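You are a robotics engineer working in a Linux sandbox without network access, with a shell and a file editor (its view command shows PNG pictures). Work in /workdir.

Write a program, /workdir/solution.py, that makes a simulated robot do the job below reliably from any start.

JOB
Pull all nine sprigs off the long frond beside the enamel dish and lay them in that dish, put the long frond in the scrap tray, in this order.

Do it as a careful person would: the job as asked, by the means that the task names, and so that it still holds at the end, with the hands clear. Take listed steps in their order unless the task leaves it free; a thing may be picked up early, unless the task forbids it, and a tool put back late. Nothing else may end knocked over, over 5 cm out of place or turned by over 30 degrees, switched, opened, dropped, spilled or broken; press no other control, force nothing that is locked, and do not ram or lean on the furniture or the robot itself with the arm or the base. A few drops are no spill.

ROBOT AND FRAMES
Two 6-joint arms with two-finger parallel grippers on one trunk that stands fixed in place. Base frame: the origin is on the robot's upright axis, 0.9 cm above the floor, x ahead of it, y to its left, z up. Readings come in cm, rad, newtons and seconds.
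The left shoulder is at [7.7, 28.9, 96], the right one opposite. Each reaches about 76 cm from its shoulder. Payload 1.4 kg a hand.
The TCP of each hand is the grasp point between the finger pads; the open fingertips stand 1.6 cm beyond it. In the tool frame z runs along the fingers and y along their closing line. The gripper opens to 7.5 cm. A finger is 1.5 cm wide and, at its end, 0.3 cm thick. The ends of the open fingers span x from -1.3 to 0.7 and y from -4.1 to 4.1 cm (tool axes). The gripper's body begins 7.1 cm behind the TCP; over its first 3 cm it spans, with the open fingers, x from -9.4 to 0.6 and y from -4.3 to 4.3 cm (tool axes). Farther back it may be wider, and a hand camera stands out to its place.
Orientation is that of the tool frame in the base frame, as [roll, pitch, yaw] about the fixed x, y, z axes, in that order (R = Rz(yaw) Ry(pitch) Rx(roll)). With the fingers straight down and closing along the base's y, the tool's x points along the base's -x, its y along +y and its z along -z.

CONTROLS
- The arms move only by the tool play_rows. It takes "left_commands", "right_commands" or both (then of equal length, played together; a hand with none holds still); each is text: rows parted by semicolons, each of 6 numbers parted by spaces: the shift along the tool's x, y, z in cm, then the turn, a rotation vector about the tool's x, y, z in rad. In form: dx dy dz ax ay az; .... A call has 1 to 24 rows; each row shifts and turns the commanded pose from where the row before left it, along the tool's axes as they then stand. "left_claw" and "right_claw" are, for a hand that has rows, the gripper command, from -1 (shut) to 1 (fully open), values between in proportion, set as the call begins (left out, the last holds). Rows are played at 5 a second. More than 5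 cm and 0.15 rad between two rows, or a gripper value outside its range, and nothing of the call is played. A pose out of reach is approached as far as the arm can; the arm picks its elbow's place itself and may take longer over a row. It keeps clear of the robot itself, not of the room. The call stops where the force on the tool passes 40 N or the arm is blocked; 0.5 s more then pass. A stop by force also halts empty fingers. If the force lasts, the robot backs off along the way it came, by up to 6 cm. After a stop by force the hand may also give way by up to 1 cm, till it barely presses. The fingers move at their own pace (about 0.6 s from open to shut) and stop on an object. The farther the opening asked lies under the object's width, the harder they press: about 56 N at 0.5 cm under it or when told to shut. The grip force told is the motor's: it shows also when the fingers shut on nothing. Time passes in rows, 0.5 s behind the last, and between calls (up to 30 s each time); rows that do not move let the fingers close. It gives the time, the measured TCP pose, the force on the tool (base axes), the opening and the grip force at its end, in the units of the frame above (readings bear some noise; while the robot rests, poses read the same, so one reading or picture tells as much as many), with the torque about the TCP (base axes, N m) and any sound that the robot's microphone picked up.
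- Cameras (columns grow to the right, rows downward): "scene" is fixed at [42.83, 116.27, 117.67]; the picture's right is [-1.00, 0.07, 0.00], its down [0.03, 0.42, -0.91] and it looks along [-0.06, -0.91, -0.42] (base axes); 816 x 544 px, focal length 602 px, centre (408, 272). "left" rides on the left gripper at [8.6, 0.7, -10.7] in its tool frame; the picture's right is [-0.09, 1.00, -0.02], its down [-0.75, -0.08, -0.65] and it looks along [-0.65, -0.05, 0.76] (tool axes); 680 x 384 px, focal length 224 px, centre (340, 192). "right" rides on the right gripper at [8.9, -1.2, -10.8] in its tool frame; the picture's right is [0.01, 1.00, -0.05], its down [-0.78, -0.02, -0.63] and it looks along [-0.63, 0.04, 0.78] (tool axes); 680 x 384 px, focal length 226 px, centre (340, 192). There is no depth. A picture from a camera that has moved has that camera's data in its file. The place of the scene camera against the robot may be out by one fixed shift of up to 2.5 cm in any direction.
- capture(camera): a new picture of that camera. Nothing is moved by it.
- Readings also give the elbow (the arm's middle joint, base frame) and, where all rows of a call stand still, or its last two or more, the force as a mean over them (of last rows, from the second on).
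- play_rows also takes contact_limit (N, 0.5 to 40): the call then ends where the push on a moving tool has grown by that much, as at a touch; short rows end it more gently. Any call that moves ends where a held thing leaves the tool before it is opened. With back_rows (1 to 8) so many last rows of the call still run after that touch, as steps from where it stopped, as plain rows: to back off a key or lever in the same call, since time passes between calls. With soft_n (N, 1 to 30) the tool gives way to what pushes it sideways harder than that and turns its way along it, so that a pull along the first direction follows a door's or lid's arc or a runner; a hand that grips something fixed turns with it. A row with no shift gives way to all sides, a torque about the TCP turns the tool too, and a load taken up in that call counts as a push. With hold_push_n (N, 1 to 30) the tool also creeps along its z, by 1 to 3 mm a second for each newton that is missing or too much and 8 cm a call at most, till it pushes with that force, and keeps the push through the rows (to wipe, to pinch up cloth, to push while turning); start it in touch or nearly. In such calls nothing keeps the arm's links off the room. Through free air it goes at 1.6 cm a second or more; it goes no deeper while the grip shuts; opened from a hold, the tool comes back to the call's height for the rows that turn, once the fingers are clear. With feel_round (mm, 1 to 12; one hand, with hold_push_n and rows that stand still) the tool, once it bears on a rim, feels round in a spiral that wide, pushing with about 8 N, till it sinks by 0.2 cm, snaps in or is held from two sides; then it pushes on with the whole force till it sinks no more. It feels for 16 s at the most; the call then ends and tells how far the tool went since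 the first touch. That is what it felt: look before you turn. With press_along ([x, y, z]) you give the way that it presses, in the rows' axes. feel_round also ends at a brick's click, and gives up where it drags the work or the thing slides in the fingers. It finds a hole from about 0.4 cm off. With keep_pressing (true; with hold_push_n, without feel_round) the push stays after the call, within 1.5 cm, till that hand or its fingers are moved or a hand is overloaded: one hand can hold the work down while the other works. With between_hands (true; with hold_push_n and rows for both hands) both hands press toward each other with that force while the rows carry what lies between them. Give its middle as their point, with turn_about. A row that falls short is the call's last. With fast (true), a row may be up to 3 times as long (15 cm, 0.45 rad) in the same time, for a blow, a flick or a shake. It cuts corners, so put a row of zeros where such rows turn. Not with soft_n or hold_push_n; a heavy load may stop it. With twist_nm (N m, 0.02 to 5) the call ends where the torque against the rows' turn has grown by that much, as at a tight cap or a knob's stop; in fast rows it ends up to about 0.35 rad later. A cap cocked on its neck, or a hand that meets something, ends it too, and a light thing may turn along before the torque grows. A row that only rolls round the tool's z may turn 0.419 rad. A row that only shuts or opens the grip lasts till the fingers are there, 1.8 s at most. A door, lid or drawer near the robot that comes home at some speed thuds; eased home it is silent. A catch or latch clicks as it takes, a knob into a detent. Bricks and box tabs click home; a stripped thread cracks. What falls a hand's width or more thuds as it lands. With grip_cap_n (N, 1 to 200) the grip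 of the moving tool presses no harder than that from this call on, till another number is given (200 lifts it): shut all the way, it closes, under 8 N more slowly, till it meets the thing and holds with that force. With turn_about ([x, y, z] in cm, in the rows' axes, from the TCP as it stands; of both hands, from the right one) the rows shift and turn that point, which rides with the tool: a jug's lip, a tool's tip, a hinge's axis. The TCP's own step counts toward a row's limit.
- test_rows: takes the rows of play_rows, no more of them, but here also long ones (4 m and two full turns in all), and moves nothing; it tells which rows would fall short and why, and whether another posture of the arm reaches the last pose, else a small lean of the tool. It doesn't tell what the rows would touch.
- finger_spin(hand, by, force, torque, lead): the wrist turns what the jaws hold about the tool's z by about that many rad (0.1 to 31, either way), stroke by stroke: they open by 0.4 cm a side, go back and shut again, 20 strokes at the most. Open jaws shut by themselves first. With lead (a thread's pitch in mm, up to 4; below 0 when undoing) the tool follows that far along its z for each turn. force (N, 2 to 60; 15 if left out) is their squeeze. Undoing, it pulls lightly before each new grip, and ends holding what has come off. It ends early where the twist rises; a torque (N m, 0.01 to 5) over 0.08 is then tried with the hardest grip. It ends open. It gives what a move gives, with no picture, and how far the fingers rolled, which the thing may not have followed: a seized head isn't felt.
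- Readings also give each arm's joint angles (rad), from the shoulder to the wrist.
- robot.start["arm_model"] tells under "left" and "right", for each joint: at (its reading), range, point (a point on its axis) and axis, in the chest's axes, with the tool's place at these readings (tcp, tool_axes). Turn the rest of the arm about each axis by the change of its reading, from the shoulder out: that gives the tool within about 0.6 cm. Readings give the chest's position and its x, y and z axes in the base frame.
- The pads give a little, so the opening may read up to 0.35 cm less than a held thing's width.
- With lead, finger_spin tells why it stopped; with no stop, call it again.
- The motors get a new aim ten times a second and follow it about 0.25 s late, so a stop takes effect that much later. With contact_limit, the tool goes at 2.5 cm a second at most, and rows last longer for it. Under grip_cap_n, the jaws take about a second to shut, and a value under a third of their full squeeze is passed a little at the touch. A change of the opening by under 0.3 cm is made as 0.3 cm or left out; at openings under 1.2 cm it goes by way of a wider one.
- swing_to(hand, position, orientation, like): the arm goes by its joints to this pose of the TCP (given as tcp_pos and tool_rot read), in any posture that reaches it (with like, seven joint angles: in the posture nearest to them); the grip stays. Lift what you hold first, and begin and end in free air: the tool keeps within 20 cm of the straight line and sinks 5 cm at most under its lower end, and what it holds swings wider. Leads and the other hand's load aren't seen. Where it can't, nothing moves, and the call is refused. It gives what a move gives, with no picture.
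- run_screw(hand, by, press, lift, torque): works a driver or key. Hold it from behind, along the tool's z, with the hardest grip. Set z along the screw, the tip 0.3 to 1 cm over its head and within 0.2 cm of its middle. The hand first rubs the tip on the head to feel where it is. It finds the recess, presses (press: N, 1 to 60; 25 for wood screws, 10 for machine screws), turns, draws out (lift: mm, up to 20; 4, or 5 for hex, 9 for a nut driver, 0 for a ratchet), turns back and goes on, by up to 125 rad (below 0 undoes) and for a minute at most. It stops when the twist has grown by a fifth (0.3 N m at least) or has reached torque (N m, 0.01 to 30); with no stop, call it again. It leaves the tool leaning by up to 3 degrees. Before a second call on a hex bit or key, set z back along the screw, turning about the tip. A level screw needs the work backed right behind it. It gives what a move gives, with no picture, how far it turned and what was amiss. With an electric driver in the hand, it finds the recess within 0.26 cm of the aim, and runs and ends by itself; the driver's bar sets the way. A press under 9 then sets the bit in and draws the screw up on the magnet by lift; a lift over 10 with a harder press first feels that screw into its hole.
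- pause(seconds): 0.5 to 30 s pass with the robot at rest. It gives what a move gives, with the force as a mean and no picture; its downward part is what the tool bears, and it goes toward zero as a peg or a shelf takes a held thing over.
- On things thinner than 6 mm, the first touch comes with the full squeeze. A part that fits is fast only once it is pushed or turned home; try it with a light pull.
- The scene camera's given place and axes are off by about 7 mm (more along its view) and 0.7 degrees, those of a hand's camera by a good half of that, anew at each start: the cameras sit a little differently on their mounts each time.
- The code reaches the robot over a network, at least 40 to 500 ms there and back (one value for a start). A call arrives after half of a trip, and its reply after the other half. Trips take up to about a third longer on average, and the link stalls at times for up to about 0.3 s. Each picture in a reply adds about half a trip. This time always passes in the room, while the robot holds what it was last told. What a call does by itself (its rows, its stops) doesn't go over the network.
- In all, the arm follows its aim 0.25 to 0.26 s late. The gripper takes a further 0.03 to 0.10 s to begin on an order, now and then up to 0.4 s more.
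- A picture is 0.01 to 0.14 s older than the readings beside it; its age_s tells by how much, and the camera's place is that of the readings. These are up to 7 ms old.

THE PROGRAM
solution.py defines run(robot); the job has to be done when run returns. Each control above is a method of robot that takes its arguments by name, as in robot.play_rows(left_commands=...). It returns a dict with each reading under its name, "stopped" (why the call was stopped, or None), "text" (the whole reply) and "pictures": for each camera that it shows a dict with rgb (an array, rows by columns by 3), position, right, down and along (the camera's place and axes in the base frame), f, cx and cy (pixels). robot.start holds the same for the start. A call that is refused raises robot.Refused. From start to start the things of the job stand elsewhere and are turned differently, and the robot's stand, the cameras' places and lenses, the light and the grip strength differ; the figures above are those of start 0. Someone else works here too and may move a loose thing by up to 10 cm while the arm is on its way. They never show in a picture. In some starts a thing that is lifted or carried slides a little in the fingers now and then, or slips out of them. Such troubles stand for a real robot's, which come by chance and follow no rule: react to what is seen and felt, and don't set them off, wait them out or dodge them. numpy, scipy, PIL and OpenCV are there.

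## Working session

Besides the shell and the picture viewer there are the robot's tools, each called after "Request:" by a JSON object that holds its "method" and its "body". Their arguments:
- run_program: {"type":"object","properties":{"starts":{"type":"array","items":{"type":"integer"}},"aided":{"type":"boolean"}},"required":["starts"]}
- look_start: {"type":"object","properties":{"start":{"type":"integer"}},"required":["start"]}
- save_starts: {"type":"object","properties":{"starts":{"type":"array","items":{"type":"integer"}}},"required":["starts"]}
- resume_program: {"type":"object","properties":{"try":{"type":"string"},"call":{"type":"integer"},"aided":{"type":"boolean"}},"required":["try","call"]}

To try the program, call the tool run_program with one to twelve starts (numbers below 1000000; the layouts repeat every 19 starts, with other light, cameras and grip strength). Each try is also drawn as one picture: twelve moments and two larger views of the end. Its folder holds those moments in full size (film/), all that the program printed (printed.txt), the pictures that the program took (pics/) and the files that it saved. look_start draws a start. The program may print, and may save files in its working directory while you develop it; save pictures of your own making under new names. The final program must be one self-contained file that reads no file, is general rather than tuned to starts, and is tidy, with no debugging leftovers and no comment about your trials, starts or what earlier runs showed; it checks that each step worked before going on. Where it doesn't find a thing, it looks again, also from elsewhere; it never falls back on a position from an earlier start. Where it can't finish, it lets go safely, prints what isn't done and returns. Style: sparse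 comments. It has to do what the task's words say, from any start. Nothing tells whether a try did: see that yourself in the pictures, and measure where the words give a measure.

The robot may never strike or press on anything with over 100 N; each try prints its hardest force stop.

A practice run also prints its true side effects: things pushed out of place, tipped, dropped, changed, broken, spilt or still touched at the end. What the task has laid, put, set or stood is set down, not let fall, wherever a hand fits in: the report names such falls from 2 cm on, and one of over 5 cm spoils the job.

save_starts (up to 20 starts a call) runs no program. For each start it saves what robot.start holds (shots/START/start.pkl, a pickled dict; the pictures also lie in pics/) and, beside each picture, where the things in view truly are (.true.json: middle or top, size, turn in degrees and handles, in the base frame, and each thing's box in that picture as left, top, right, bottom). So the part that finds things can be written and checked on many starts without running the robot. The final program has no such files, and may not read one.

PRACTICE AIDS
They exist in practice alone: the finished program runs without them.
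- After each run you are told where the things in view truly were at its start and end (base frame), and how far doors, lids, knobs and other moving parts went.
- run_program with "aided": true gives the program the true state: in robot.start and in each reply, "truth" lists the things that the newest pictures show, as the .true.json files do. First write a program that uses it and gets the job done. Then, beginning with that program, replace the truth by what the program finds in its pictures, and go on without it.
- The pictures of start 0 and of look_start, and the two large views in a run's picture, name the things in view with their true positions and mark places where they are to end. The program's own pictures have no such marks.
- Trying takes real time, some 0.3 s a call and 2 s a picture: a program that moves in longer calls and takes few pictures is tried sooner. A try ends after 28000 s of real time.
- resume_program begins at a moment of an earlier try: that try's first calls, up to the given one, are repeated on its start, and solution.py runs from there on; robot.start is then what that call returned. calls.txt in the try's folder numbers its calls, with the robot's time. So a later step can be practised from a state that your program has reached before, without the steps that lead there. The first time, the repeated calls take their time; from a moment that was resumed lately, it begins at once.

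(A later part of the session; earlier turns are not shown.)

```bash
cd /workdir; cat parts/p5_plan.py
```

```text
# ---------------------------------------------------------------- planning

# Heights over the bench: of a held frond, and of fingertips that cross the dish's rim or stay inside it.
CARRY_HEIGHT, CROSSING_HEIGHT, HOVER_HEIGHT = 4.6, 4.3, 3.5
FINGER_THICKNESS = 0.7


class Grasp:
    """A tool pose in the frame of the thing that it takes."""

    def __init__(self, tool, width, opening, cost):
        self.tool, self.width, self.opening, self.cost = tool, width, opening, cost
        self.tips = tool(FINGERTIP)


def edge_grasps(hull, middle, others, side_leans=(0,)):
    """Ways to take a flat convex piece by its edges, with the fingers clear of other points."""
    edge, ways = polygon_points(hull), []
    for yaw in np.radians(np.arange(-180, 180, 7.5)):
        frame = Pose.level(lifted(middle), yaw)
        own, near, options = frame.inverse(edge), frame.inverse(others), []
        for along in np.arange(-1.5, 1.6, 0.25):
            cuts = [own[np.abs(own[:, 0] - along - step) < 0.1, 1] for step in (-0.9, 0, 0.9)]
            if min(len(cut) for cut in cuts) < 2:
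                continue
            sides = np.array([(cut.min(), cut.max()) for cut in cuts])
            centre, width = (sides.max() + sides.min()) / 2, np.ptp(sides)
            abreast = np.abs(near[:, 0] - along) < 1.25 + 0.4 * near[:, 2]
            beside = np.abs(near[abreast, 1] - centre).min(initial=9) - width / 2
            gap = min((FULL_OPENING - width) / 2, (beside - FINGER_THICKNESS) / 2, 1.2)
            slopes = (sides[2] - sides[0]) / 1.8
            if gap > 0.35:
                cost = 6 * (slopes ** 2).sum() + 0.2 * along ** 2 + 4 * (1.2 - gap) ** 2 + 0.2 * width
                options.append((cost, width, width + 2 * gap, yaw, *frame([along, centre, 1.0])))
        ways += sorted(options)[:1]
    return [Grasp(hand_at(spot, yaw, lean, side_lean, PAD), width, opening, cost + lean + 30 * side_lean ** 2)
            for cost, width, opening, yaw, *spot in sorted(ways)[:12]
            for lean, side_lean in itertools.product((0.25, 0.4, 0.55, 0.7), side_leans)]


def stem_grasp(along, yaw, lean, side_lean, below, cost):
    """A grasp across the stem whose lowest finger corner comes that far below the stem."""
    tool = hand_at([along, 0, STEM_RADIUS], yaw, lean, side_lean)
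    lowest = tool([[x, 0, FINGERTIP[2]] for x in (-1.3, 0.7)])[:, 2].min()
    down = unit(np.cross([1, 0, 0], tool.R[:, 1]))
    return Grasp(tool.shifted(-(lowest + below) * down / down[2]), 2 * STEM_RADIUS, 2.4, cost)


def butt_grasps():
    """Holds on a lying frond that keep the hand and its camera as far from the sprigs as they can."""
    return [stem_grasp(along, -np.pi, lean, side_lean, 0, lean + 2 * abs(side_lean) + 20 * side_lean ** 2 + 0.3 * along)
            for along in (2.1, 3.0) for lean in np.arange(-0.55, 0.61, 0.05)
            for side_lean in np.arange(-0.28, 0.29, 0.04)]


def air_grasps(places, leans):
    return [stem_grasp(along, -np.pi, lean, side_lean, 0.8, 0.3 * i + 0.5 * j + 2 * abs(side_lean))
            for i, along in enumerate(places) for j, lean in enumerate(leans) for side_lean in (0, 0.2, 0.4)]


def middle_grasps():
    return [stem_grasp(STEM_LENGTH / 2 + off, yaw, lean, side_lean, 0, 0.2 * abs(off) - lean + 3 * abs(side_lean))
            for off, yaw, lean, side_lean
            in itertools.product((0, -4, 4, 8), (0, -np.pi), (0, 0.15, 0.3), (0, -0.13, 0.13, -0.26, 0.26))]


def upright(hold):
    """A hold about the stem's middle, with the hand facing along x and not leaning aside."""
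    R = rot(np.pi * (hold.R[1, 1] < 0) * UP) @ rot([-np.arctan(hold.R[2, 1] / hold.R[1, 1]), 0, 0])
    return Pose(-R @ STEM_MIDDLE, R) @ hold


class Site:
    """The dish and the tray on a free strip of bench, which has tall things along its far side."""

    def __init__(self):
        self.dish, self.tray = Dish(), Tray()
        self.strip = self.near_end = None

    def is_clear(self, tool, opening):
        shape = HandShape(opening)
        along, aside, up = self.strip.inverse(tool(shape.points)).T
        behind = (along > -25) & (aside < -np.interp(up, (4, 9), (14, 11))) & (up < 16)
        rims = np.vstack([vessel.pose(vessel.edge) for vessel in (self.dish, self.tray)])
        return up.min() > 0.3 and not behind.any() and shape.distance(tool, rims) > 0.4

    def plan_meeting(self, holder, in_hand, taker, grasps, outline, pull):
        """Where one arm should hold the frond for the other: (cost, frond's pose, grasp), or None.

        A sprig, which is to go by pull, comes over a free part of the dish if it can; the stem over bare bench.
        """
        hold, now, dish = in_hand.inverse, holder.pose @ in_hand, self.dish
        corners = lifted(convex(outline[:, :2]))
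        for_sprig = any(grasp.width > 1 for grasp in grasps)
        height = CARRY_HEIGHT if for_sprig else max(CARRY_HEIGHT, CROSSING_HEIGHT - hold(FINGER_POINT)[2])
        local = plane_grid((-39, 2), (-9, 12.1), 1 / 1.5, height).reshape(-1, 3)
        spots, outside = dish.pose(local), dish.edge_distance(local)

        def stations(grasp):
            return [grasp.tool] + [squared(grasp.tool).shifted(pull)] * for_sprig

        def crowding(grasp):
            holding, taking = HandShape(2 * STEM_RADIUS), HandShape(grasp.opening)
            apart = min(min(taking.distance(tool, hold(holding.points)), holding.distance(hold, tool(taking.points)))
                        for tool in (grasp.tool, grasp.tool.shifted(5 * UP)))
            over = min(taking.distance(tool, outline[::4], taking.BEHIND_FINGERS) for tool in stations(grasp))
            return grasp.cost + 1.5 * max(3 - apart, 0) ** 2 if min(apart, over) > 1.3 else np.inf

        best = (np.inf, None, None)
        for least, grasp in sorted(((crowding(grasp), grasp) for grasp in grasps), key=lambda item: item[0]):
            options = []
            for yaw in self.strip.yaw + np.radians(np.arange(-54, 55, 6)) if least < best[0] else ():
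                R = rot(yaw * UP)
                butts = spots - R @ (grasp.tips * [1, 1, 0])
                slack = np.minimum(holder.chain.slack(butts + R @ hold.p, R @ hold.R),
                                   taker.chain.slack(butts + R @ grasp.tool.p, R @ grasp.tool.R))
                farthest = self.strip.inverse(butts[:, None] + corners @ R.T)[..., 1].min(1)
                astray = self.strip.inverse(butts + R @ [STEM_LENGTH / 3, 0, 0])[:, 1]
                backdrop = local + 3 * heading(yaw + hand_yaw(grasp.tool) - dish.pose.yaw)
                exposure = np.interp(outside, (-5, 0, 4, 25), (0, 5, 5.5, 9) if for_sprig else (3, 1.2, 0, 0))
                holding = dish.pose.inverse(butts + R @ hold(FINGER_POINT))
                exposure += 6 * (dish.edge_distance(holding) < 2) * (holding[:, 2] < CROSSING_HEIGHT - 0.1)
                cost = (least + exposure + 1.3 * np.clip(5 - dish.room(backdrop), 0, 5)
                        + 0.03 * astray ** 2 + 1.5 * np.maximum(astray - 8, 0)
                        + 8 * np.maximum(0.3 - slack, 0) + 0.02 * np.linalg.norm(butts - now.p, axis=1)
                        + np.where((slack > 0.12) & (farthest > -13), 0, np.inf))
                options += [(cost[i], Pose(butts[i], R)) for i in np.argsort(cost)[:8] if cost[i] < best[0]]
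            for cost, pose in sorted(options, key=lambda option: option[0]):
                hands = [(tool, grasp.opening) for tool in stations(grasp)] + [(hold, 1.0)]
                if all(self.is_clear(pose @ tool, opening) for tool, opening in hands):
                    best = (cost, pose, grasp)
                    break
        return best if best[1] else None

    def plan_laying(self, arm, grasp, hull):
        """Tool pose in the dish's frame for a held sprig: on free floor, filling the dish from its far end."""
        dish, centre, edge = self.dish, lifted(hull.mean(0)), polygon_points(hull, 1.0)
        hold = squared(grasp.tool)
        fingers = hold([[x, y * (grasp.width / 2 + 0.3), 1.6] for x in (-1.3, 0.7) for y in (-1, 1)])
        footprint = np.vstack([edge, (edge[::3] + centre) / 2, fingers]) - centre
        spots = plane_grid((-10.2, 10.3), (-6, 6.1), 1 / 0.6).reshape(-1, 3)
        outward = heading(arm.bearing(dish.pose.p) - dish.pose.yaw - np.pi / 2)
        options = []
        for yaw in np.radians(np.arange(0, 360, 10)):
            points = spots[:, None] + footprint @ rot(yaw * UP).T
            inside = dish.edge_distance(points).max(1) < -1.8
            overlap = np.clip(1 - dish.room(points) / 0.5, 0, 1).mean(1)
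            packing = -spots[:, 0] - 0.5 * points[..., 0].min(1) - 0.25 * np.abs(spots[:, 1]) + 120 * overlap
            for tilt in (0, 0.1, 0.2):
                R = rot(tilt * outward) @ rot(yaw * UP)
                height = dish.floor + np.maximum(0.15 - (footprint @ R[2]).min(), np.minimum(6 * overlap, 1.5))
                places = spots + R @ (hold.p - centre) + height[:, None] * UP
                slack = arm.chain.slack(dish.pose(places), dish.pose.R @ R @ hold.R)
                cost = packing + 12 * tilt + np.where(inside & (slack > 0.1), 0, np.inf)
                options += [(cost[i], Pose(places[i], R @ hold.R))
                            for i in np.argsort(cost)[:20] if cost[i] < np.inf]
        tools = (tool for _, tool in sorted(options, key=lambda option: option[0]))
        return next((tool for tool in tools if self.is_clear(dish.pose @ tool, grasp.width + 0.5)), None)

    def plan_rest(self, arm, hold, spots):
        """Pose for a held frond over the strip: behind some spots, or as far back as can be reached."""
        along = self.strip.inverse(spots)[:, 0].min()
        for back, yaw in itertools.product(range(26, -24, -2), (0, -0.15, -0.3, -0.45)):
            pose = self.strip @ Pose.level([along - back, 1, CARRY_HEIGHT], yaw) @ Pose([-14, 0, 0])
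            if arm.slack(pose @ hold) > 0.08:
                return pose
        raise Setback("the frond can't be drawn back from the dish")

    def plan_scrapping(self, arm, hold):
        """Tool pose in the tray's frame that lays a stem, held in that way, along the tray's middle."""
        for roll in sorted(np.arange(-0.7, 0.71, 0.1), key=abs):
            tool = Pose((self.tray.floor + STEM_RADIUS) * UP, rot([roll, 0, 0])) @ upright(hold)
            tool = tool.shifted(max(self.tray.floor + 0.3 - tool(FINGERTIP)[2], 0) * UP)
            if arm.slack(self.tray.pose @ tool) > 0.12 and self.is_clear(self.tray.pose @ tool, 1.0):
                return tool
        return None

    def resting_pose(self, pose):
        """How a bare stem comes to lie there on the bench, the dish and the tray."""
        along = np.linspace(-STEM_LENGTH / 2, STEM_LENGTH / 2, 67)
        middle = Pose.level(lifted(pose(STEM_MIDDLE)[:2], self.strip.p[2]), pose.yaw)
        support = np.zeros(len(along))
        for vessel, filling in ((self.dish, 1.5), (self.tray, 0)):
            distance = vessel.edge_distance((vessel.pose.inverse @ middle)(np.outer(along, [1, 0, 0])))
            support += np.where(distance < -0.7, vessel.floor + filling, vessel.height * (distance < 0))
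        height, slope = min(((support - slope * along).max(), slope) for slope in np.linspace(-0.25, 0.25, 51))
        return middle @ Pose(height * UP, rot([0, -slope, 0])) @ Pose([-STEM_LENGTH / 2, 0, 0])

    def stray_leaves(self, view, centre, radius):
        """Leaves of a single sprig that lies near a spot, outside the dish or on its rim; or None."""
        per_cm = 5
        grid = centre + plane_grid(*[(-radius - 10, radius + 10)] * 2, per_cm, SPRIG_HEIGHT / 2)
        leafy = np.nan_to_num(view.sample(view.unhidden(view.leaf), grid)) > 0.55
        leafy = cv2.morphologyEx(np.uint8(leafy), cv2.MORPH_OPEN, disc(1)) > 0
        leafy &= self.strip.inverse(grid)[..., 0] > self.near_end + 4
        outside = np.float32(leafy & (self.dish.edge_distance(self.dish.pose.inverse(grid)) > 0)) / per_cm ** 2
        close, wide = (cv2.filter2D(outside, -1, disc(reach * per_cm)) for reach in (3, 10))
        likely = (close > 3.5) & (wide < 60) & (np.linalg.norm(grid - centre, axis=-1) < radius)
        likely &= (np.abs(self.strip.inverse(grid)[..., 1]) < 16) & (unit(view.camera.p - grid)[..., 2] > 0.5)
        note("   strays?", close.max(), wide.max(), likely.any())  #dbg
        if not likely.any():
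            return None
        spot, points = grid[likely][blur(outside, 1.5 * per_cm)[likely].argmax()], grid[leafy]
        for reach in (3, 3.3, 3.6):
            leaves = points[np.linalg.norm(points - spot, axis=1) < reach]
            spot = leaves.mean(0)
        return leaves
```

```bash
cd /workdir; head -c 29000 parts/p6_job.py
```

```text
# ---------------------------------------------------------------- the job

SPRIG_GRIP, FIRST_STEM_GRIP, STEM_GRIP = 1.5, 7, 45
SPRIG_PULL = 2.4
# How far the frond may be from its expected pose: along, across, up; roll, pitch, yaw.
SLIGHT_DOUBT = np.array([0.8, 0.8, 0.5, 0.05, 0.03, 0.04])
WIDE_DOUBT = np.array([2.0, 2.0, 2.0, 0.15, 0.1, 0.1])
# Which of these a picture of the bare stem can tell.
FROM_ABOVE, FROM_BEHIND, FROM_ASIDE = np.maximum([[1, 1, 0, 0, 0, 1], [0, 1, 0, 0, 0, 1], [1, 1, 0, 0, 1, 0]], 0.02)
MOST_STEPS, MOST_SETBACKS_IN_A_ROW, MOST_TRIES, MOST_SEARCHES = 70, 5, 3, 6


class Job:
    def __init__(self, robot):
        self.left, self.right = Arm(robot, "left"), Arm(robot, "right")
        self.left.other, self.right.other = self.right, self.left
        self.site = Site()
        self.dish, self.tray = self.site.dish, self.site.tray
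        self.frond = self.holder = self.placing = self.load = None
        self.attached = list(range(len(SPRIG_ROOTS)))
        self.tries = np.zeros(len(SPRIG_ROOTS))
        self.laid = self.setbacks = self.searches = 0
        self.located = self.gathered = False

    @property
    def bench(self):
        return self.dish.pose.p[2]

    @property
    def frond_pose(self):
        """While a hand holds the frond, its placing is kept in that hand's frame."""
        return self.holder.pose @ self.placing if self.holder else self.placing

    @property
    def scrapped(self):
        if self.holder or not (self.gathered and self.located):
            return False
        ends = (self.tray.pose.inverse @ self.placing)([[0, 0, 0], [STEM_LENGTH, 0, 0]])
        return self.tray.edge_distance(ends).max() < 0 and ends[:, 2].max() < self.tray.height / 2

    def set_frond(self, pose, holder):
        self.holder, self.placing = holder, holder.pose.inverse @ pose if holder else pose

    def check_hold(self):
        if self.holder and self.holder.empty:
            self.set_frond(self.holder.last_full @ self.placing, None)
            raise Setback("the frond slipped out of the hand")

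    # ---- finding things

    def find_dish(self):
        arm, heights = self.left, (71, 73, 75, 77, 79)
        pose = None if self.setbacks else self.dish.find(arm.look(), heights)
        for y in (10, 35, -10):
            pose = pose or self.dish.find(arm.look_at([45, y, 75], 0, 36), heights)
        if pose is None:
            raise Setback("the dish wasn't found")
        views = arm.calibrate([arm.look_at(pose.p, yaw, height + 2 * self.setbacks)
                               for yaw, height in ((-0.7, 26), (0, 30), (0.5, 26))])
        poses = [self.dish.find(view, heights) for view in views]
        if None in poses:
            raise Setback("the dish wasn't seen from every side")
        skew, self.dish.pose = wrist_skew(views, poses)
        arm.skew = arm.skew + skew
        note("dish", truth_error(self.dish.pose, name="enamel dish"))  #dbg

    def find_tray(self):
        arm, height = self.left, 30 + 2 * self.setbacks
        for beyond in (41, 52, 30):
            self.tray.pose = self.tray.find(arm.look_at(self.dish.pose.p + [0, beyond, 0], 0, height + 3), [self.bench])
            if self.tray.pose and self.tray.follow(arm.look_at(self.tray.pose.p, self.tray.pose.yaw - np.pi / 2, height)):
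                note("tray", truth_error(self.tray.pose, name="scrap tray"))  #dbg
                return
        self.tray.pose = None
        raise Setback("the scrap tray wasn't found")

    def search_frond(self, near):
        """Rough pose of the lying frond, and the arm that looks at it."""
        for aside in (0, -13, 13, -30, 30):
            spot = lifted(near[:2] + [0, aside], self.bench)
            arm = self.left if spot[1] > 0 and self.frond else self.right
            if abs(arm.other.pose.p[1] - spot[1]) < 35:
                arm.other.park(self.bench + 20)
            view = arm.look_at(spot, 0, 30 + 2 * self.setbacks, 0.4)
            if self.frond:
                self.follow_nearer_vessel(view)
            self.dish.mark_clutter(view)
            rough = spot_frond(view, spot, self.attached, self.placing and self.placing.yaw)
            if rough:
                return rough, arm
        raise Setback("the frond wasn't found")

    def learn_frond(self):
        rough, arm = self.search_frond(self.dish.pose.p - [0, 40, 0])
        middle = rough([18, 0, 0])
        rough = spot_frond(arm.look_at(middle, rough.yaw - 1.0, 28), middle, self.attached)
        if rough is None:
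            raise Setback("the frond wasn't found")
        stations = ((0, (5, 16, 26, 36)), (-np.pi / 2, (31, 13)), (-np.pi, (35, 25, 15, 4)))
        views = [arm.look_at(rough([along, 0, 0]), rough.yaw + turn, 20, 0.4)
                 for turn, places in stations for along in places]
        self.frond = Frond(arm.calibrate(views), rough)
        arm.skew = arm.skew + self.frond.skew
        self.set_frond(self.frond.pose, None)
        self.located = True
        row = self.tray.pose.p - middle
        self.site.strip = Pose.level(self.dish.pose.p, np.arctan2(row[1], row[0]))
        self.site.near_end = self.site.strip.inverse(self.frond.pose.p)[0]
        note("learnt", truth_error(self.frond.pose))  #dbg

    def locate_frond(self):
        self.placing, arm = self.search_frond(self.placing(STEM_MIDDLE))
        view = arm.look_at(self.placing(STEM_MIDDLE), self.placing.yaw % np.pi - np.pi / 2, 26)
        self.follow_nearer_vessel(view)
        for _ in range(2):
            if self.attached:
                self.sight_frond(view, WIDE_DOUBT)
            else:
                self.sight_stem(view, WIDE_DOUBT * FROM_ABOVE)
                self.placing = self.site.resting_pose(self.placing)
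        self.located = True
        note("located", truth_error(self.placing), "in tray frame", (self.tray.pose.inverse @ self.placing)([[0, 0, 0], [33, 0, 0]]).ravel(), "tray", truth_error(self.tray.pose, name="scrap tray"))  #dbg

    def sight(self, view, doubt, guesses, least_fit):
        """Bring the frond's pose up to date from a picture; guesses are lists of the sprigs that it may have."""
        self.check_hold()
        about = self.placing.inverse(FINGERTIP) if self.holder else STEM_MIDDLE
        for sprigs in guesses:
            pose, fit = self.frond.track(view, self.frond_pose, sprigs, about, doubt)
            note("    sight", fit, "x", self.frond.last[0][:3], np.degrees(self.frond.last[0][3:]).round(1), truth_error(pose), "tilt", np.degrees(pose.R[2, :2]).round(1))  #dbg
            if fit > least_fit:
                return self.set_frond(pose, self.holder)
        raise Setback("the frond isn't where it was expected")

    def sight_stem(self, view, doubt):
        self.dish.mark_clutter(view)
        self.sight(view, doubt, [[]], 0.55)

    def sight_frond(self, view, doubt=SLIGHT_DOUBT, least_fit=0.6):
        self.dish.mark_clutter(view)
        guesses = [self.attached] + [self.sprigs_seen(view)] * bool(self.holder)
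        self.sight(view, doubt * (1 if guesses[-1] else FROM_BEHIND), guesses, least_fit)
        if self.sprigs_seen(view) != self.attached: note("ATTACHED", self.attached, "->", self.sprigs_seen(view), self.frond.leafiness(view, self.frond_pose))  #dbg
        self.attached = self.sprigs_seen(view)

    def sprigs_seen(self, view):
        return [sprig for sprig, leafy in enumerate(self.frond.leafiness(view, self.frond_pose))
                if (not leafy < 0.1 if sprig in self.attached else leafy > 0.25 and self.tries[sprig] < MOST_TRIES)]

    def follow_nearer_vessel(self, view):
        min(self.dish, self.tray, key=lambda vessel: np.linalg.norm(vessel.pose.p - view.tool.p)).follow(view)

    def follow_dish(self, arm, view):
        """Keep up with the dish; if it has gone from the picture, look from higher up."""
        if not self.dish.follow(view):
            for aside in (0, 12, -12):
                if self.dish.follow(arm.look_at(self.dish.pose.p + [0, aside, 0], 0, 28)):
                    raise Setback("the dish was moved")
            raise Setback("the dish wasn't found")

    def survey(self):
        """Draw the frond back, and look over it and the dish from above."""
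        self.draw_back()
        view = self.left.look_at(self.dish.pose([-15, 1, 0]), self.site.strip.yaw - 1.7, 33, 0.44)
        self.follow_dish(self.left, view)
        self.dish.take_stock(view)
        self.check_hold()
        try:
            self.sight_frond(view)
        except Setback:
            if self.setbacks < 1 and self.attached:
                self.sight_frond(self.holder.look(), WIDE_DOUBT)
                self.sight_frond(view)
            elif len(self.attached) > 2:
                raise
        return view

    # ---- handling the frond

    def line_up(self, arm, grasp, above, within):
        """Bring the hand to a height over a grasp on the frond, by its own camera."""
        goal = (self.frond_pose @ grasp.tool).shifted(above * UP)
        # A lying frond may have been pushed along, so that one pair of sprigs passes for the next.
        least_fit = 0.86 - 0.04 * self.setbacks if self.attached and not self.holder else 0.6
        for _ in range(5):
            arm.settle(goal, within=0.68 * within)
            if arm is self.left and grasp.width < 1:
                self.sight_stem(arm.look(), SLIGHT_DOUBT * FROM_BEHIND)
            else:
                self.sight_frond(arm.look(), least_fit=least_fit)
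            goal = (self.frond_pose @ grasp.tool).shifted(above * UP)
            miss = goal.inverse(arm.pose(FINGERTIP)) - FINGERTIP
            note("   line_up", above, miss, np.degrees(rotvec(goal.R.T @ arm.pose.R)).round(1))  #dbg
            if abs(miss[1]) < within and np.linalg.norm(miss) < 2.5 * within:
                return goal
        raise Setback(f"the {arm.side} hand didn't come into line")

    def close_in(self, arm, grasp, above=0.0):
        arm.settle(self.line_up(arm, grasp, 3.6 - above, 0.6), within=0.2, tries=2)
        self.line_up(arm, grasp, above, 0.15)

    def grip_stem(self, arm):
        pose = self.frond_pose
        if not 0.1 < arm.grip(FIRST_STEM_GRIP) < 1.0:
            raise Setback(f"the {arm.side} hand missed the stem")
        note("   width", arm.opening)  #dbg
        return pose

    def pick_up_frond(self):
        pose, self.located = self.frond_pose, False
        options = [(grasp.cost + 10, self.right, grasp) for grasp in butt_grasps()]
        if not self.attached:
            options += [(grasp.cost + 5 * (not self.site.is_clear((pose @ grasp.tool).shifted(UP), grasp.opening)),
                         self.left, grasp) for grasp in middle_grasps() if self.left.slack(pose @ grasp.tool) > 0
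                        and self.site.plan_scrapping(self.left, grasp.tool)]
        options = [(cost, arm, grasp) for cost, arm, grasp in options if arm.slack((pose @ grasp.tool).shifted(2 * UP)) > 0.03]
        if not options:
            raise Setback("the frond is out of reach")
        _, arm, grasp = min(options, key=lambda option: option[0])
        note("pick", arm.side, grasp.tips, grasp.tool.R[:, 2])  #dbg
        if np.linalg.norm(arm.other.pose.p - pose(grasp.tips)) < 45:
            arm.other.park(self.bench + 20)
        arm.move((pose @ grasp.tool).shifted(6 * UP))
        arm.open(grasp.opening)
        self.close_in(arm, grasp, 0.4)
        arm.touch_down((self.frond_pose @ grasp.tool).p[2] - 0.6)
        self.set_frond(self.grip_stem(arm), arm)
        tip_up = -0.03 * bool(self.attached) * pose.R[:, 1]
        arm.move(arm.aim.turned(tip_up, arm.aim(FINGERTIP)).shifted(1.5 * UP), 3)
        arm.grip(STEM_GRIP)
        arm.shift(max(self.bench + CARRY_HEIGHT - self.frond_pose(grasp.tips * [1, 0, 0])[2], 0) * UP)
        self.sight_frond(arm.look())

    def carry_frond(self, pose):
        """Level the frond at the new height where it is, then take it there."""
        now, hold = self.frond_pose, self.placing.inverse
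        if now([[0, 0, 0], [STEM_LENGTH, 8, 0], [STEM_LENGTH, -8, 0]])[:, 2].min() < pose.p[2] - 0.7:
            self.holder.settle(Pose.level(lifted(now.p[:2], pose.p[2]), now.yaw) @ hold, within=0.3, tries=2)
        self.holder.settle(pose @ hold, 12, within=0.3, tries=2)

    def draw_back(self, through=None):
        """Take the frond away from the dish; given a spot, the stem keeps running through that."""
        if self.holder is not self.right:
            return
        now, hold = self.frond_pose, self.placing.inverse
        spots = [self.dish.pose([-17, 0, 0])] + [through] * (through is not None)
        rest = self.site.plan_rest(self.holder, hold, spots)
        if through is not None:
            way = [Pose.level(butt, np.arctan2(*(through - butt)[1::-1])) @ hold
                   if np.linalg.norm(through - butt) < STEM_LENGTH + 6 else rest @ hold
                   for butt in np.linspace(now.p, rest.p, 11)[1:]]
            self.holder.move(way[-1], 12, [tool for tool in way if np.linalg.norm(tool.p - way[-1].p) > 1])
        elif np.linalg.norm(rest.p - now.p) > 4:
            self.carry_frond(rest)

    def plan_meeting(self, grasps, pull=0 * UP):
        outline = self.frond.outline(self.attached)
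        return self.site.plan_meeting(self.holder, self.placing, self.holder.other, grasps, outline, pull)

    def meet(self, pose, grasp):
        """Bring the frond to a pose and the free hand over the grasp; who makes room goes first."""
        arm = self.holder.other
        note("MEET", arm.side, self.attached[-1:], "cost", grasp.cost, "at", self.dish.pose.inverse(pose(grasp.tips)), np.degrees(pose.yaw), "tips", grasp.tips, np.degrees(hand_yaw(grasp.tool)), grasp.tool.R[2, :2], "w", grasp.width, grasp.opening)  #dbg
        nearing = ((pose @ self.placing.inverse).p - self.holder.pose.p) @ (arm.pose.p - self.holder.pose.p) > 0
        tool = pose @ grasp.tool
        over_tip = None
        if arm is self.left and grasp.width < 1:
            over_tip = arm.viewpoint(pose([STEM_LENGTH, 0, 0]), hand_yaw(tool), 23)
            beside = pose([STEM_LENGTH - 5, 6, 3])
            tool = hand_at(beside, min(pose.yaw - np.pi / 2, arm.bearing(beside) + 1.4), 0.6)
        if not nearing:
            self.carry_frond(pose)
        arm.move(tool.shifted(6 * UP))
        arm.open(grasp.opening)
        if nearing:
            self.carry_frond(pose)
        if over_tip:
            self.sight_stem(arm.look(), WIDE_DOUBT * FROM_ASIDE)
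            # Coming from the same side to the look and to the grasp takes up the joints' play alike.
            arm.move(over_tip, via=[over_tip.shifted(4 * pose.R[:, 0])])
            self.sight_stem(arm.look(), WIDE_DOUBT * FROM_ABOVE)
        self.close_in(arm, grasp)

    def hand_over(self, grasps):
        giver, taker = self.holder, self.holder.other
        plan = self.plan_meeting(grasps)
        if plan is None:
            raise Setback("the hands can't meet on the stem")
        self.meet(*plan[1:])
        if self.setbacks:
            taker.shift(-0.7 * min(self.setbacks, 2) * UP)
        pose = self.grip_stem(taker)
        taker.grip(STEM_GRIP)
        self.set_frond(pose, taker)
        giver.open(3)
        giver.shift(8 * np.sign((giver.pose.p - taker.pose.p) @ pose.R[:, 0]) * pose.R[:, 0] + 7 * UP, 8)

    def take_butt_back(self):
        self.hand_over(air_grasps([2.1], (-0.85, -0.7)))

    # ---- sprigs

    def pluck(self):
        self.survey()
        if not self.attached:
            return
        arm, sprig = self.left, self.attached[-1]
        hull, others = self.frond.hulls[sprig], self.frond.outline(self.attached[:-1])
        grasps = edge_grasps(hull, self.frond.leaves[sprig].mean(0)[:2], others, (0, -0.15, 0.15, -0.3, 0.3))
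        plan = self.plan_meeting(grasps, SPRIG_PULL * SPRIG_DIRECTIONS[sprig])
        note("plan", sprig, plan and plan[0])  #dbg
        steep_hold = self.placing.R[2, 0] < 0.6
        if sprig < 6 and steep_hold and (plan is None or plan[0] > 12):
            bare = max(self.frond.hulls[i][:, 0].max() for i in self.attached) + 5
            return self.hand_over(air_grasps([min(bare + more, STEM_LENGTH - 1.5) for more in (0, 3, 6, 9)], (0.3, 0.5)))
        if plan is None:
            raise Setback("the hands can't meet at the next sprig")
        _, pose, grasp = plan
        self.meet(pose, grasp)
        if sprig not in self.attached:
            raise Setback("the next sprig is no longer on the frond")
        outward = self.frond_pose.R @ SPRIG_DIRECTIONS[sprig]
        away = squared(arm.aim).shifted(SPRIG_PULL * outward)
        self.pull_off(sprig, grasp, outward)
        self.load = arm, grasp, hull
        arm.move(away, 6, [Pose(lifted(away.p[:2], arm.aim.p[2]), arm.aim.R)])
        self.tries[sprig] = MOST_TRIES
        self.draw_back(self.frond_pose(grasp.tips * [1, -0.4, 0]))

    def pull_off(self, sprig, grasp, outward):
        """Pinch the sprig between the left fingers and pull it up, or else outward, till it pops off."""
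        arm = self.left
        start, pops = arm.aim, arm.pops
        effort = self.tries[sprig] = min(self.tries[sprig] + 1, MOST_TRIES)
        with contextlib.suppress(Setback):
            arm.grip(SPRIG_GRIP * effort)
            width = arm.opening  #dbg
            for pull in ((0.9 + 1.1 * effort) * UP, 0 * UP, (3 + effort / 2) * outward):
                if arm.pops == pops and not arm.empty:
                    arm.move(start.shifted(pull), 3)
            note("   width", width, arm.opening, "pull", arm.aim.p - start.p)  #dbg
        if arm.pops > pops or (arm.empty and effort > 1):
            self.attached.remove(sprig)
        if arm.pops == pops or arm.empty:
            arm.open(grasp.opening)
            raise Setback("no sprig came away in the fingers")

    def lay(self):
        arm, grasp, hull = self.load

        def check_load():
            if arm.opening < 0.3:
                self.load = None
                raise Setback("a sprig slipped out of the hand")

        check_load()
        self.draw_back()
        if self.holder is None:
            arm.other.park(self.bench + 20)
        place = self.site.plan_laying(arm, grasp, hull)
        if place is None:
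            raise Setback("no place in the dish is within reach")
        note("  LAY", place(FINGERTIP), np.degrees(hand_yaw(self.dish.pose @ place)), place.R[2, 2])  #dbg
        planned = self.dish.pose @ place
        if self.dish.edge_distance(self.dish.pose.inverse(arm.pose.p)) > -3.5:
            arm.settle(hovering(squared(arm.aim), self.bench + CROSSING_HEIGHT), within=0.5, tries=1)
            arm.move(hovering(planned, self.bench + CROSSING_HEIGHT), 12)
        arm.settle(hovering(planned, self.bench + HOVER_HEIGHT), 12, within=0.6)
        self.follow_dish(arm, arm.look())
        tool = self.dish.pose @ place
        if np.linalg.norm(tool.p - planned.p) > 2.5:
            raise Setback("the dish was moved")
        arm.settle(hovering(tool, self.bench + HOVER_HEIGHT), within=0.35, tries=2)
        arm.settle(tool, within=0.3, tries=1)
        check_load()
        note("   release", arm.pose.p - tool.p, arm.opening)  #dbg
        self.load = None
        self.laid += 1
        arm.open(max(arm.opening + 1.0, grasp.width + 0.4))
        arm.shift(7 * UP, 8)

    def gather(self):
        """Look for a sprig that has come to lie outside the dish, and pick it up."""
        if self.holder is self.left:
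            self.bring_stem()
        arm = self.holder.other
        if arm is self.left:
            view = self.survey()
        else:
            view = arm.look_at(self.dish.pose.p, 0, 28, 0.42)
            self.follow_dish(arm, view)
        if self.attached:
            return
        leaves = self.site.stray_leaves(view, self.dish.pose.p, 21)
        for along in (-26, -46):
            if leaves is None and self.laid < len(SPRIG_ROOTS):
                spot = self.site.strip([along, 0, 0])
                view = arm.look_at(spot, 0, 28, 0.42) if arm is self.right else view
                leaves = self.site.stray_leaves(view, spot, 18)
        self.searches += 1
        if leaves is not None and self.searches < MOST_SEARCHES:
            if self.pick_up_sprig(arm, leaves):
                return
            if arm is self.left:
                return self.take_stem_over()
        if leaves is not None:
            print("Not done: a sprig outside the dish couldn't be picked up.")
        self.gathered = True

    def pick_up_sprig(self, arm, leaves):
        """False if the arm can't reach it."""
        bench = Pose(self.bench * UP)
        rim = bench.inverse(self.dish.pose(self.dish.edge))
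        grasp = None
        for height in (10, 4.5, 4.5):
            hull, middle = convex(leaves[:, :2]), leaves[:, :2].mean(0)
            grasps = edge_grasps(hull, middle, rim, (0, -0.15, 0.15)) or edge_grasps(hull, middle, rim[:0])
            note("STRAY", arm.side, self.dish.pose.inverse(leaves.mean(0)), len(leaves), len(grasps))  #dbg
            grasps.sort(key=lambda way: way.cost + (3 * np.abs(way.tool.R - grasp.tool.R).max() if grasp else 0))
            grasp = next((way for way in grasps if arm.slack(bench @ way.tool) > 0.06
                          and self.site.is_clear((bench @ way.tool).shifted(3 * UP), way.opening)), None)
            if grasp is None:
                return False
            arm.open(grasp.opening)
            arm.settle((bench @ grasp.tool).shifted(height * UP), 12, within=0.3)
            leaves = self.site.stray_leaves(arm.look(), lifted(middle, self.bench), 4)
            if leaves is None:
                raise Setback("a loose sprig went out of sight")
        tool = bench @ grasp.tool
        on_rim = self.dish.edge_distance(self.dish.pose.inverse(tool.p)) < 2.5
        arm.settle(tool.shifted((3.5 if on_rim else 1.2) * UP), within=0.3, tries=1)
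        arm.touch_down(tool.p[2])
        if arm.grip(SPRIG_GRIP) < 0.5:
            raise Setback("the fingers shut on no sprig")
        self.load = arm, grasp, hull
        self.laid -= self.laid == len(SPRIG_ROOTS)
        arm.move(hovering(arm.aim, self.bench + CROSSING_HEIGHT), 6)
        return True

    # ---- the stem

    def take_stem_over(self):
        grasps = air_grasps(STEM_LENGTH / 2 + np.arange(0, 10, 3), (0.3, 0.15, 0.45))
        self.hand_over([grasp for grasp in grasps if self.site.plan_scrapping(self.left, grasp.tool)])

    def bring_stem(self):
        """Carry the stem to where the camera sees the tray's near end; gives the tool's pose in the tray."""
        arm, hold, strip = self.left, self.placing.inverse, self.site.strip
        place = self.site.plan_scrapping(arm, hold)
        if place is None:
            raise Setback("the scrap tray is out of reach")
        self.right.park(self.bench + 20)
        short = (self.tray.pose @ place).shifted(strip.R @ [-14, 0, 4.6])
        if np.linalg.norm(short.p - arm.pose.p) > 3:
            arm.settle(Pose(lifted(arm.pose.p[:2], short.p[2]), arm.aim.R), within=0.4, tries=2)
        for along, yaw in ((-6, -np.pi / 2), (6, -0.5)):
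            turning = strip @ Pose.level([along, 5, 0], yaw) @ upright(hold)
            if hand_yaw(turning) - hand_yaw(arm.pose) > 0.3 and strip.inverse(arm.pose.p)[0] < along:
                arm.move(Pose(lifted(turning.p[:2], short.p[2] + 0.4), turning.R), 12)
        arm.settle(short, 10, within=0.6, tries=1)
        self.check_hold()
        return place

    def scrap_stem(self):
        arm, place = self.left, self.bring_stem()
        planned = self.tray.pose @ place
        if not self.tray.follow(arm.look()):
            self.tray.follow(arm.look_at(self.tray.pose([-6, 0, 0]), self.tray.pose.yaw - 1.0, 34))
            raise Setback("the scrap tray wasn't where it was expected")
        note("tray", truth_error(self.tray.pose, name="scrap tray"), "stem", truth_error(self.frond_pose))  #dbg
        tool = self.tray.pose @ place
        if np.linalg.norm(tool.p - planned.p) > 3:
            raise Setback("the scrap tray was moved")
        arm.settle(tool.shifted(4.6 * UP), 10, within=0.25)
        arm.settle(tool.shifted(0.4 * UP), within=0.3, tries=1)
        arm.touch_down(tool.p[2] - 0.3)
        note("stem", truth_error(self.frond_pose))  #dbg
        self.check_hold()
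        self.set_frond(self.frond_pose, None)
        arm.open(2.0)
        arm.shift(8 * UP, 8)

    # ---- the order of work

    def next_step(self):
        if self.frond is None:
            return self.learn_frond if self.tray.pose else self.find_tray if self.dish.pose else self.find_dish
        if self.load:
            return self.lay
        if self.holder is None:
            return self.pick_up_frond if self.located else self.locate_frond
        if self.attached:
            return self.pluck if self.holder is self.right else self.take_butt_back
        if not self.gathered:
            return self.gather
        return self.scrap_stem if self.holder is self.left else self.take_stem_over

    def back_off(self):
        for arm in (self.left, self.right):
            laden = self.load and self.load[0] is arm
            rise = self.bench + (6 if laden else 14) - arm.pose.p[2] if self.dish.pose else 0
            if arm is not self.holder and rise > 1:
                if not laden:
                    arm.open(max(arm.opening, 2.5))
                arm.shift(rise * UP, 8)

    def work(self):
        for _ in range(MOST_STEPS):
            try:
                self.check_hold()
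                if self.setbacks:
                    self.back_off()
                note("==", self.next_step().__name__)  #dbg
                self.next_step()()
                self.setbacks = 0
            except Setback as setback:
                note("SETBACK", setback)  #dbg
                self.setbacks += 1
                if self.setbacks > MOST_SETBACKS_IN_A_ROW:
                    raise
            if self.scrapped:
                return
        raise Setback("too many steps had to be repeated")

    def let_go(self):
        """Set down whatever the hands hold, and take them clear."""
        self.back_off()
        with contextlib.suppress(Setback):
            self.draw_back()
        for arm in {self.holder, self.load and self.load[0]} - {None}:
            arm.shift(min(self.bench + 5.5 - arm.pose.p[2], 0) * UP)
            arm.touch_down(self.bench + 2)
            arm.open(arm.opening + 1.5)
        self.holder = self.load = None
        self.back_off()


def run(robot):
    job = Job(robot)
    STATE["job"] = job  #dbg
    try:
        job.work()
    except (Setback, robot.Refused) as trouble:
        note("FAILED", trouble)  #dbg
        sprigs = "" if job.gathered else "not all sprigs are in the dish, and "
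        print(f"Not done: {sprigs}the frond isn't in the scrap tray ({trouble}).")
        with contextlib.suppress(Setback, robot.Refused):
            job.let_go()
```

```bash
cd /workdir; tail -c +29001 parts/p6_job.py
```

```text
(no output)
```

```bash
cd /workdir; cat parts/p3_vessel.py; cat dev/ed.py; cat dev/t27.py; ls dev
```

```text
# ---------------------------------------------------------------- camera calibration, dish and tray

def fingertip_shift(views):
    """How far the camera sits from its stated mount, judged by the wide-open fingertips."""
    view, per_cm = views[0], 40
    light = np.max([v.light for v in views], 0)
    tips, rays = [], []
    for side in (-1, 1):
        tip = np.array([0.5, side * (view.opening / 2 + 0.13), FINGERTIP[2]])
        grid = tip + plane_grid((-3, 3), (-4, 3), per_cm)[..., [2, 0, 1]]
        patch = np.exp(np.nan_to_num(view.sample(light, view.tool(grid)), nan=1.0))
        across, along, _ = np.moveaxis(plane_grid((-1, 1), (-1.4, 0.5), per_cm), -1, 0)
        wedge = (along < 0) & (np.abs(across - 0.1 * side * along) < 0.15 - 0.25 * along)
        fit = cv2.matchTemplate(np.minimum(patch, 2.2), -blur(wedge, 3), cv2.TM_CCOEFF_NORMED)
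        _, score, _, (left, top) = cv2.minMaxLoc(fit)
        window = np.s_[top:top + wedge.shape[0], left:left + wedge.shape[1]]
        level = (np.median(patch[window][wedge]) + np.median(patch[window][along > 0.2])) / 2
        parts, _ = ndimage.label(patch[window] < level)
        finger = grid[window][parts == np.bincount(parts[wedge], minlength=2)[1:].argmax() + 1]
        if score < 0.7 or len(finger) == 0:
            return None
        end = finger[finger[:, 2] > finger[:, 2].max() - 0.15]
        tips.append(tip)
        rays.append(np.r_[end[:, :2].mean(0), end[:, 2].max()])
    camera = view.tool.inverse(view.camera.p)
    across = [np.eye(3) - np.outer(ray, ray) for ray in unit(rays - camera)]
    return np.linalg.solve(sum(across), sum(a @ tip for a, tip in zip(across, tips))) - camera


def best_placement(image, grid, template, yaws, favour=1.0):
    """Slide and turn template(xy), which is centred on the origin, over an image of a plane grid."""
    step = grid[0, 1, 0] - grid[0, 0, 0]
    half = int(28 / step)
    patch = np.dstack(np.meshgrid(*[step * np.arange(-half, half + 1)] * 2))
    padded = cv2.copyMakeBorder(np.float32(np.nan_to_num(image)), *[half] * 4, cv2.BORDER_CONSTANT)
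    best = (-np.inf, None, 0.0)
    for yaw in yaws:
        weights = np.float32(template(patch @ rot(yaw * UP)[:2, :2]))
        _, score, _, (column, row) = cv2.minMaxLoc(favour * cv2.matchTemplate(padded, weights, cv2.TM_CCORR))
        if score > best[0]:
            best = (score, grid[row, column], yaw)
    return best[0], Pose.level(*best[1:])


class Vessel:
    """A shallow rounded box; its frame lies under its middle, with x along its length."""

    floor = 0.4

    def __init__(self, half, corner, height):
        self.half, self.corner, self.height, self.pose = np.array(half), corner, height, None
        points, normals, inner = [], [], lifted(self.half - corner)
        for quarter in range(4):
            out, along = heading(quarter * np.pi / 2), heading((quarter + 1) * np.pi / 2)
            first, last = (out - along) * inner, (out + along) * inner
            line = np.linspace(first, last, int(np.linalg.norm(last - first) / 0.6))
            bend = [heading((quarter + part) * np.pi / 2) for part in (0.25, 0.5, 0.75)]
            points += list(line) + [last] * len(bend)
            normals += [out] * len(line) + bend
        self.normals = np.array(normals)
        self.edge = np.array(points) + corner * self.normals + height * UP

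    def edge_distance(self, xy):
        beyond = np.abs(xy[..., :2]) - self.half + self.corner
        return np.linalg.norm(np.maximum(beyond, 0), axis=-1) + np.minimum(beyond.max(-1), 0) - self.corner

    def find(self, view, heights, x_range=(15, 80), y_range=(-35, 100)):
        """Search a stretch of the bench at the given heights; None if the vessel isn't seen."""
        found = []
        for z in heights:
            grid = plane_grid(x_range, y_range, 2, z)
            found.append(best_placement(self.evidence(view, grid), grid, self.template,
                                        np.radians(np.arange(10, 171, 4))))
        fits = (self.fit(view, pose, tilt=0.05, lift=3.0) for _, pose in sorted(found, key=lambda item: -item[0]))
        return next((pose for pose in fits if pose), None)

    def follow(self, view):
        """Bring the known pose up to date from a picture; False if the vessel isn't seen."""
        seen = self.fit(view, self.pose) or self.find(view, [self.pose.p[2]])
        if seen is None or abs(seen.p[2] - self.pose.p[2]) > 1.5:
            note("   vessel not seen", type(self).__name__, getattr(self, "last", [])[:3])  #dbg
            return False
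        seen = seen.turned(np.cross(seen.R[:, 2], UP), view.tool.p)
        self.pose = Pose.level(seen.p, seen.yaw)
        return True

    def fit(self, view, pose, tilt=0.02, lift=0.7):
        """Draw a pose onto the vessel's edge in a picture; None if too little of the edge agrees."""
        points, normals = self.edge, self.normals
        spread = np.array([3.0, 3.0, lift, tilt, tilt, 0.1])

        def moved(x):
            return pose.turned(x[3:] * spread[3:], view.tool.p).shifted(x[:3] * spread[:3])

        x = np.zeros(6)
        for search in (2.6, 1.4, 0.7):
            now = moved(x)
            offsets = np.arange(-search, search, 0.04)
            response = self.edge_response(view, now(points[:, None] + offsets[:, None] * normals[:, None]))
            in_view = np.isfinite(response[:, np.abs(offsets) < 0.5]).all(1)
            response = np.nan_to_num(response)
            seen = in_view & (response.max(1) > 1)
            if seen.sum() < 30:
                return None
            near_peak = np.abs(offsets - offsets[response.argmax(1), None]) < 0.4
            weight = np.maximum(response - response.max(1, keepdims=True) / 2, 1e-9) * near_peak
            edge = view.pixels(now(points + (weight @ offsets / weight.sum(1))[:, None] * normals))[seen]
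            along = view.pixels(now(points + 0.1 * np.cross(UP, normals))) - view.pixels(now(points))
            across = unit(along[:, ::-1] * [1, -1])[seen]

            def misses(x):
                return dot(view.pixels(moved(x)(points[seen])) - edge, across)

            x = least_squares(lambda x: np.r_[softened(misses(x), 2.5 * search) / 1.5, x], x).x
        agree = np.abs(misses(x)) < 2.0
        sides = np.abs(normals[seen][agree]).sum(0)[:2]
        self.last = (agree.sum(), in_view.sum(), np.abs(misses(x))[agree].mean().round(2), edge[agree])  #dbg
        return moved(x) if agree.sum() > 0.78 * in_view.sum() and sides.min() > 7 else None


class Dish(Vessel):
    """Known by its blue rim."""

    PER_CM, REACH = 5, 24

    def __init__(self):
        super().__init__((14.35, 9.85), 2.4, 2.9)
        self.grid = plane_grid(*[(-self.REACH, self.REACH)] * 2, self.PER_CM, self.floor + SPRIG_HEIGHT / 2)
        self.leafy = np.zeros(self.grid.shape[:2], bool)
        self.free = np.full(self.leafy.shape, 99.0)

    def take_stock(self, view):
        """Note where leaves lie in the dish."""
        leaf = view.sample(view.unhidden(view.leaf), self.pose(self.grid))
        self.leafy = np.where(np.isnan(leaf), self.leafy, leaf > 0.55) & (self.edge_distance(self.grid) < -0.8)
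        covered = cv2.morphologyEx(np.uint8(self.leafy), cv2.MORPH_OPEN, disc(1))
        covered = cv2.morphologyEx(covered, cv2.MORPH_CLOSE, disc(4))
        self.free = np.minimum(cv2.distanceTransform(1 - covered, cv2.DIST_L2, 5) / self.PER_CM, 99)

    def room(self, points):
        """Distance from points in the dish's frame to the nearest leaf that lies in it."""
        cells = np.round((points[..., :2] + self.REACH) * self.PER_CM)
        cells = np.clip(cells, 0, len(self.free) - 1).astype(int)
        return self.free[cells[..., 1], cells[..., 0]]

    def mark_clutter(self, view):
        rays = view.rays(np.dstack(np.indices(view.leaf.shape)[::-1])) @ self.pose.R
        camera = self.pose.inverse(view.camera.p)
        slopes = rays[..., :2] / np.maximum(-rays[..., 2:], 0.2)
        room = self.room(camera[:2] + slopes * (camera[2] - self.grid[0, 0, 2]))
        view.clutter = room < 0.6 + 0.7 * np.linalg.norm(slopes, axis=-1)

    def rim(self, view):
        ridge = cv2.morphologyEx(view.blue, cv2.MORPH_TOPHAT, disc(9))
        return view.unhidden(np.minimum(ridge / 0.1, (view.blue + 0.2) / 0.1), 3)

    def evidence(self, view, grid):
        bold = cv2.dilate(np.uint8(self.rim(view) > 1.8), disc(1))
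        return blur(np.nan_to_num(view.sample(bold, grid + self.height * UP)), 1.5)

    def template(self, xy):
        distance = np.abs(self.edge_distance(xy))
        return (distance < 0.6) - 0.2 * ((distance > 2) & (distance < 4))

    def edge_response(self, view, lines):
        return view.sample(self.rim(view), lines)


class Tray(Vessel):
    """Known by its dark grey shape on the bench."""

    def __init__(self):
        super().__init__((18.87, 5.87), 1.5, 3.5)

    def evidence(self, view, grid):
        signs = (0.85 - view.light) / 0.4, (view.blue + 0.17) / 0.1, (0.2 - view.green) / 0.1
        grey = np.where(view.near_hand, np.nan, np.clip(signs, 0, 1).prod(0))
        return view.sample(grey, grid + self.height / 2 * UP) - 0.5

    def template(self, xy):
        distance = self.edge_distance(xy)
        return (distance < 0) - 1.2 * ((distance > 1.5) & (distance < 4.5))

    def edge_response(self, view, lines):
        """The step to the lighter bench or, where the wall's outside shows, the light rim above it."""
        light = view.sample(np.where(view.near_hand, np.nan, view.light), lines)
        step = ndimage.gaussian_filter1d(light, 3, axis=1, order=1, mode="nearest")
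        ridge = light - ndimage.grey_opening(np.nan_to_num(light), (1, 21), mode="nearest")
        facing = dot(unit(view.camera.p - lines.mean(1)), unit(lines[:, -1] - lines[:, 0])) > 0.28
        return np.where(facing[:, None], 12 * ridge, 90 * step)


def wrist_skew(views, poses):
    """The turn about the wrist's axes that brings sightings of one thing level and together."""
    def misses(x):
        out = [x[:3] / 0.08]
        for view, pose in zip(views, poses):
            pose = pose.turned(x[:3] @ view.wrist_axes, view.tool.p)
            out += [(pose.p - x[3:6]) / 0.3, rotvec(pose.R @ rot(-x[6] * UP)) / 0.012]
        return np.concatenate(out)

    x = least_squares(misses, np.r_[0, 0, 0, poses[-1].p, poses[-1].yaw]).x
    note("   skew", np.degrees(x[:3]), "misses", np.abs(misses(x)).max())  #dbg
    if np.abs(misses(x)).max() > 4:
        raise Setback("the sightings of the dish don't agree")
    return x[:3], Pose.level(x[3:6], x[6])


def edit(name, *pairs):
    import glob
    p=glob.glob(f'/workdir/parts/{name}*')[0] if '/' not in name else name; s=open(p).read()
    for a,b in zip(pairs[::2],pairs[1::2]):
        if isinstance(a,tuple):
            i=s.index(a[0]); j=s.index(a[1],i); s=s[:i]+b+s[j:]
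        else:
            assert s.count(a)==1,(s.count(a),a); s=s.replace(a,b)
    open(p,'w').write(s)
exec(open('/workdir/dev/env.py').read())
import re
L,F,S,views=load_sights(sys.argv[1])
grid,green,leafy=F.debug;k=2.6
im=np.where(leafy[...,None],cv2.applyColorMap(np.uint8(grid[...,2]/2.4*255),cv2.COLORMAP_JET),u8(green,-.1,.6)//2)
im=cv2.resize(im,None,fx=k,fy=k)
px=lambda p:np.int32((np.asarray(p)[...,:2]-grid[0,0,:2])*14*k)
for i,h in enumerate(F.hulls):
    cv2.polylines(im,[px(h)],True,(255,255,255))
    if len(sys.argv)==2:
        G=sorted(edge_grasps(h,F.leaves[i].mean(0)[:2],F.outline(range(i))),key=lambda g:g.cost)
        print(i,[(round(np.degrees(hand_yaw(g.tool))),round(float(g.cost),1),round(float(g.width),1)) for g in G if g.tool.R[2,2]==G[0].tool.R[2,2] and hand_yaw(g.tool)<=0])
        for g in G[:1]:
            for s in(-1,1): cv2.polylines(im,[px(g.tool([[x,s*g.width/2,1.6] for x in(-1.3,.7)]))],False,(0,255,0),2)
for run in sys.argv[2:]:
    L=load2(run); N=open(run+'/notes.txt').read().splitlines()
    M=[(int(m[1]),int(m[2]),np.array(m[3].split(),float),float(m[4]),float(m[6])) for l in N if (m:=re.match(r'\[(\d+) .*MEET left \[(\d)\].*tips \[(.*?)\] (\S+) \[(.*?)\] w (\S+)',l))]
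    for i,r in enumerate(L):
        c=r.get('call',('',{}))[1]
        if c.get('grip_cap_n',99)<6 and 'left_claw' in c:
            m=[m for m in M if m[0]<i][-1];W=[]
            for q in L[i:]:
                if q['call'][1].get('left_claw',-1)>-1: break
                if 'left_gripper_width' in q: W.append(q['left_gripper_width'])
            col=(0,0,255) if min(W[:5])<2 else (0,255,255) if W[0]-min(W[:6])>.25 else (0,255,0);P=Pose.level(m[2],np.radians(m[3]))
            for s in(-1,1): cv2.polylines(im,[px(P([[x,s*(m[4]/2+np.random.rand()*.4),0] for x in(-.7,1.3)]))],False,col,1)
cv2.imwrite('v/a.png',im[::-1])
base.py
build.py
dense.py
e1.py
e10.py
e11.py
e12.py
e2.py
e3.py
e4.py
e5.py
e6.py
e7.py
e8.py
e9.py
ed.py
env.py
ev.py
exp_lib.py
hdr.py
lag.py
m.sh
mock.py
mont.py
n.sh
reach.py
rect.py
see.py
sfm.py
snap.py
t1.py
t10.py
t11.py
t12.py
t13.py
t14.py
t15.py
t16.py
t17.py
t18.py
t19.py
t2.py
t20.py
t21.py
t22.py
t23.py
t24.py
t25.py
t26.py
t27.py
t28.py
t29.py
t3.py
t30.py
t31.py
t32.py
t4.py
t5.py
t6.py
t7.py
t8.py
t9.py
top.py
wrap.py
```

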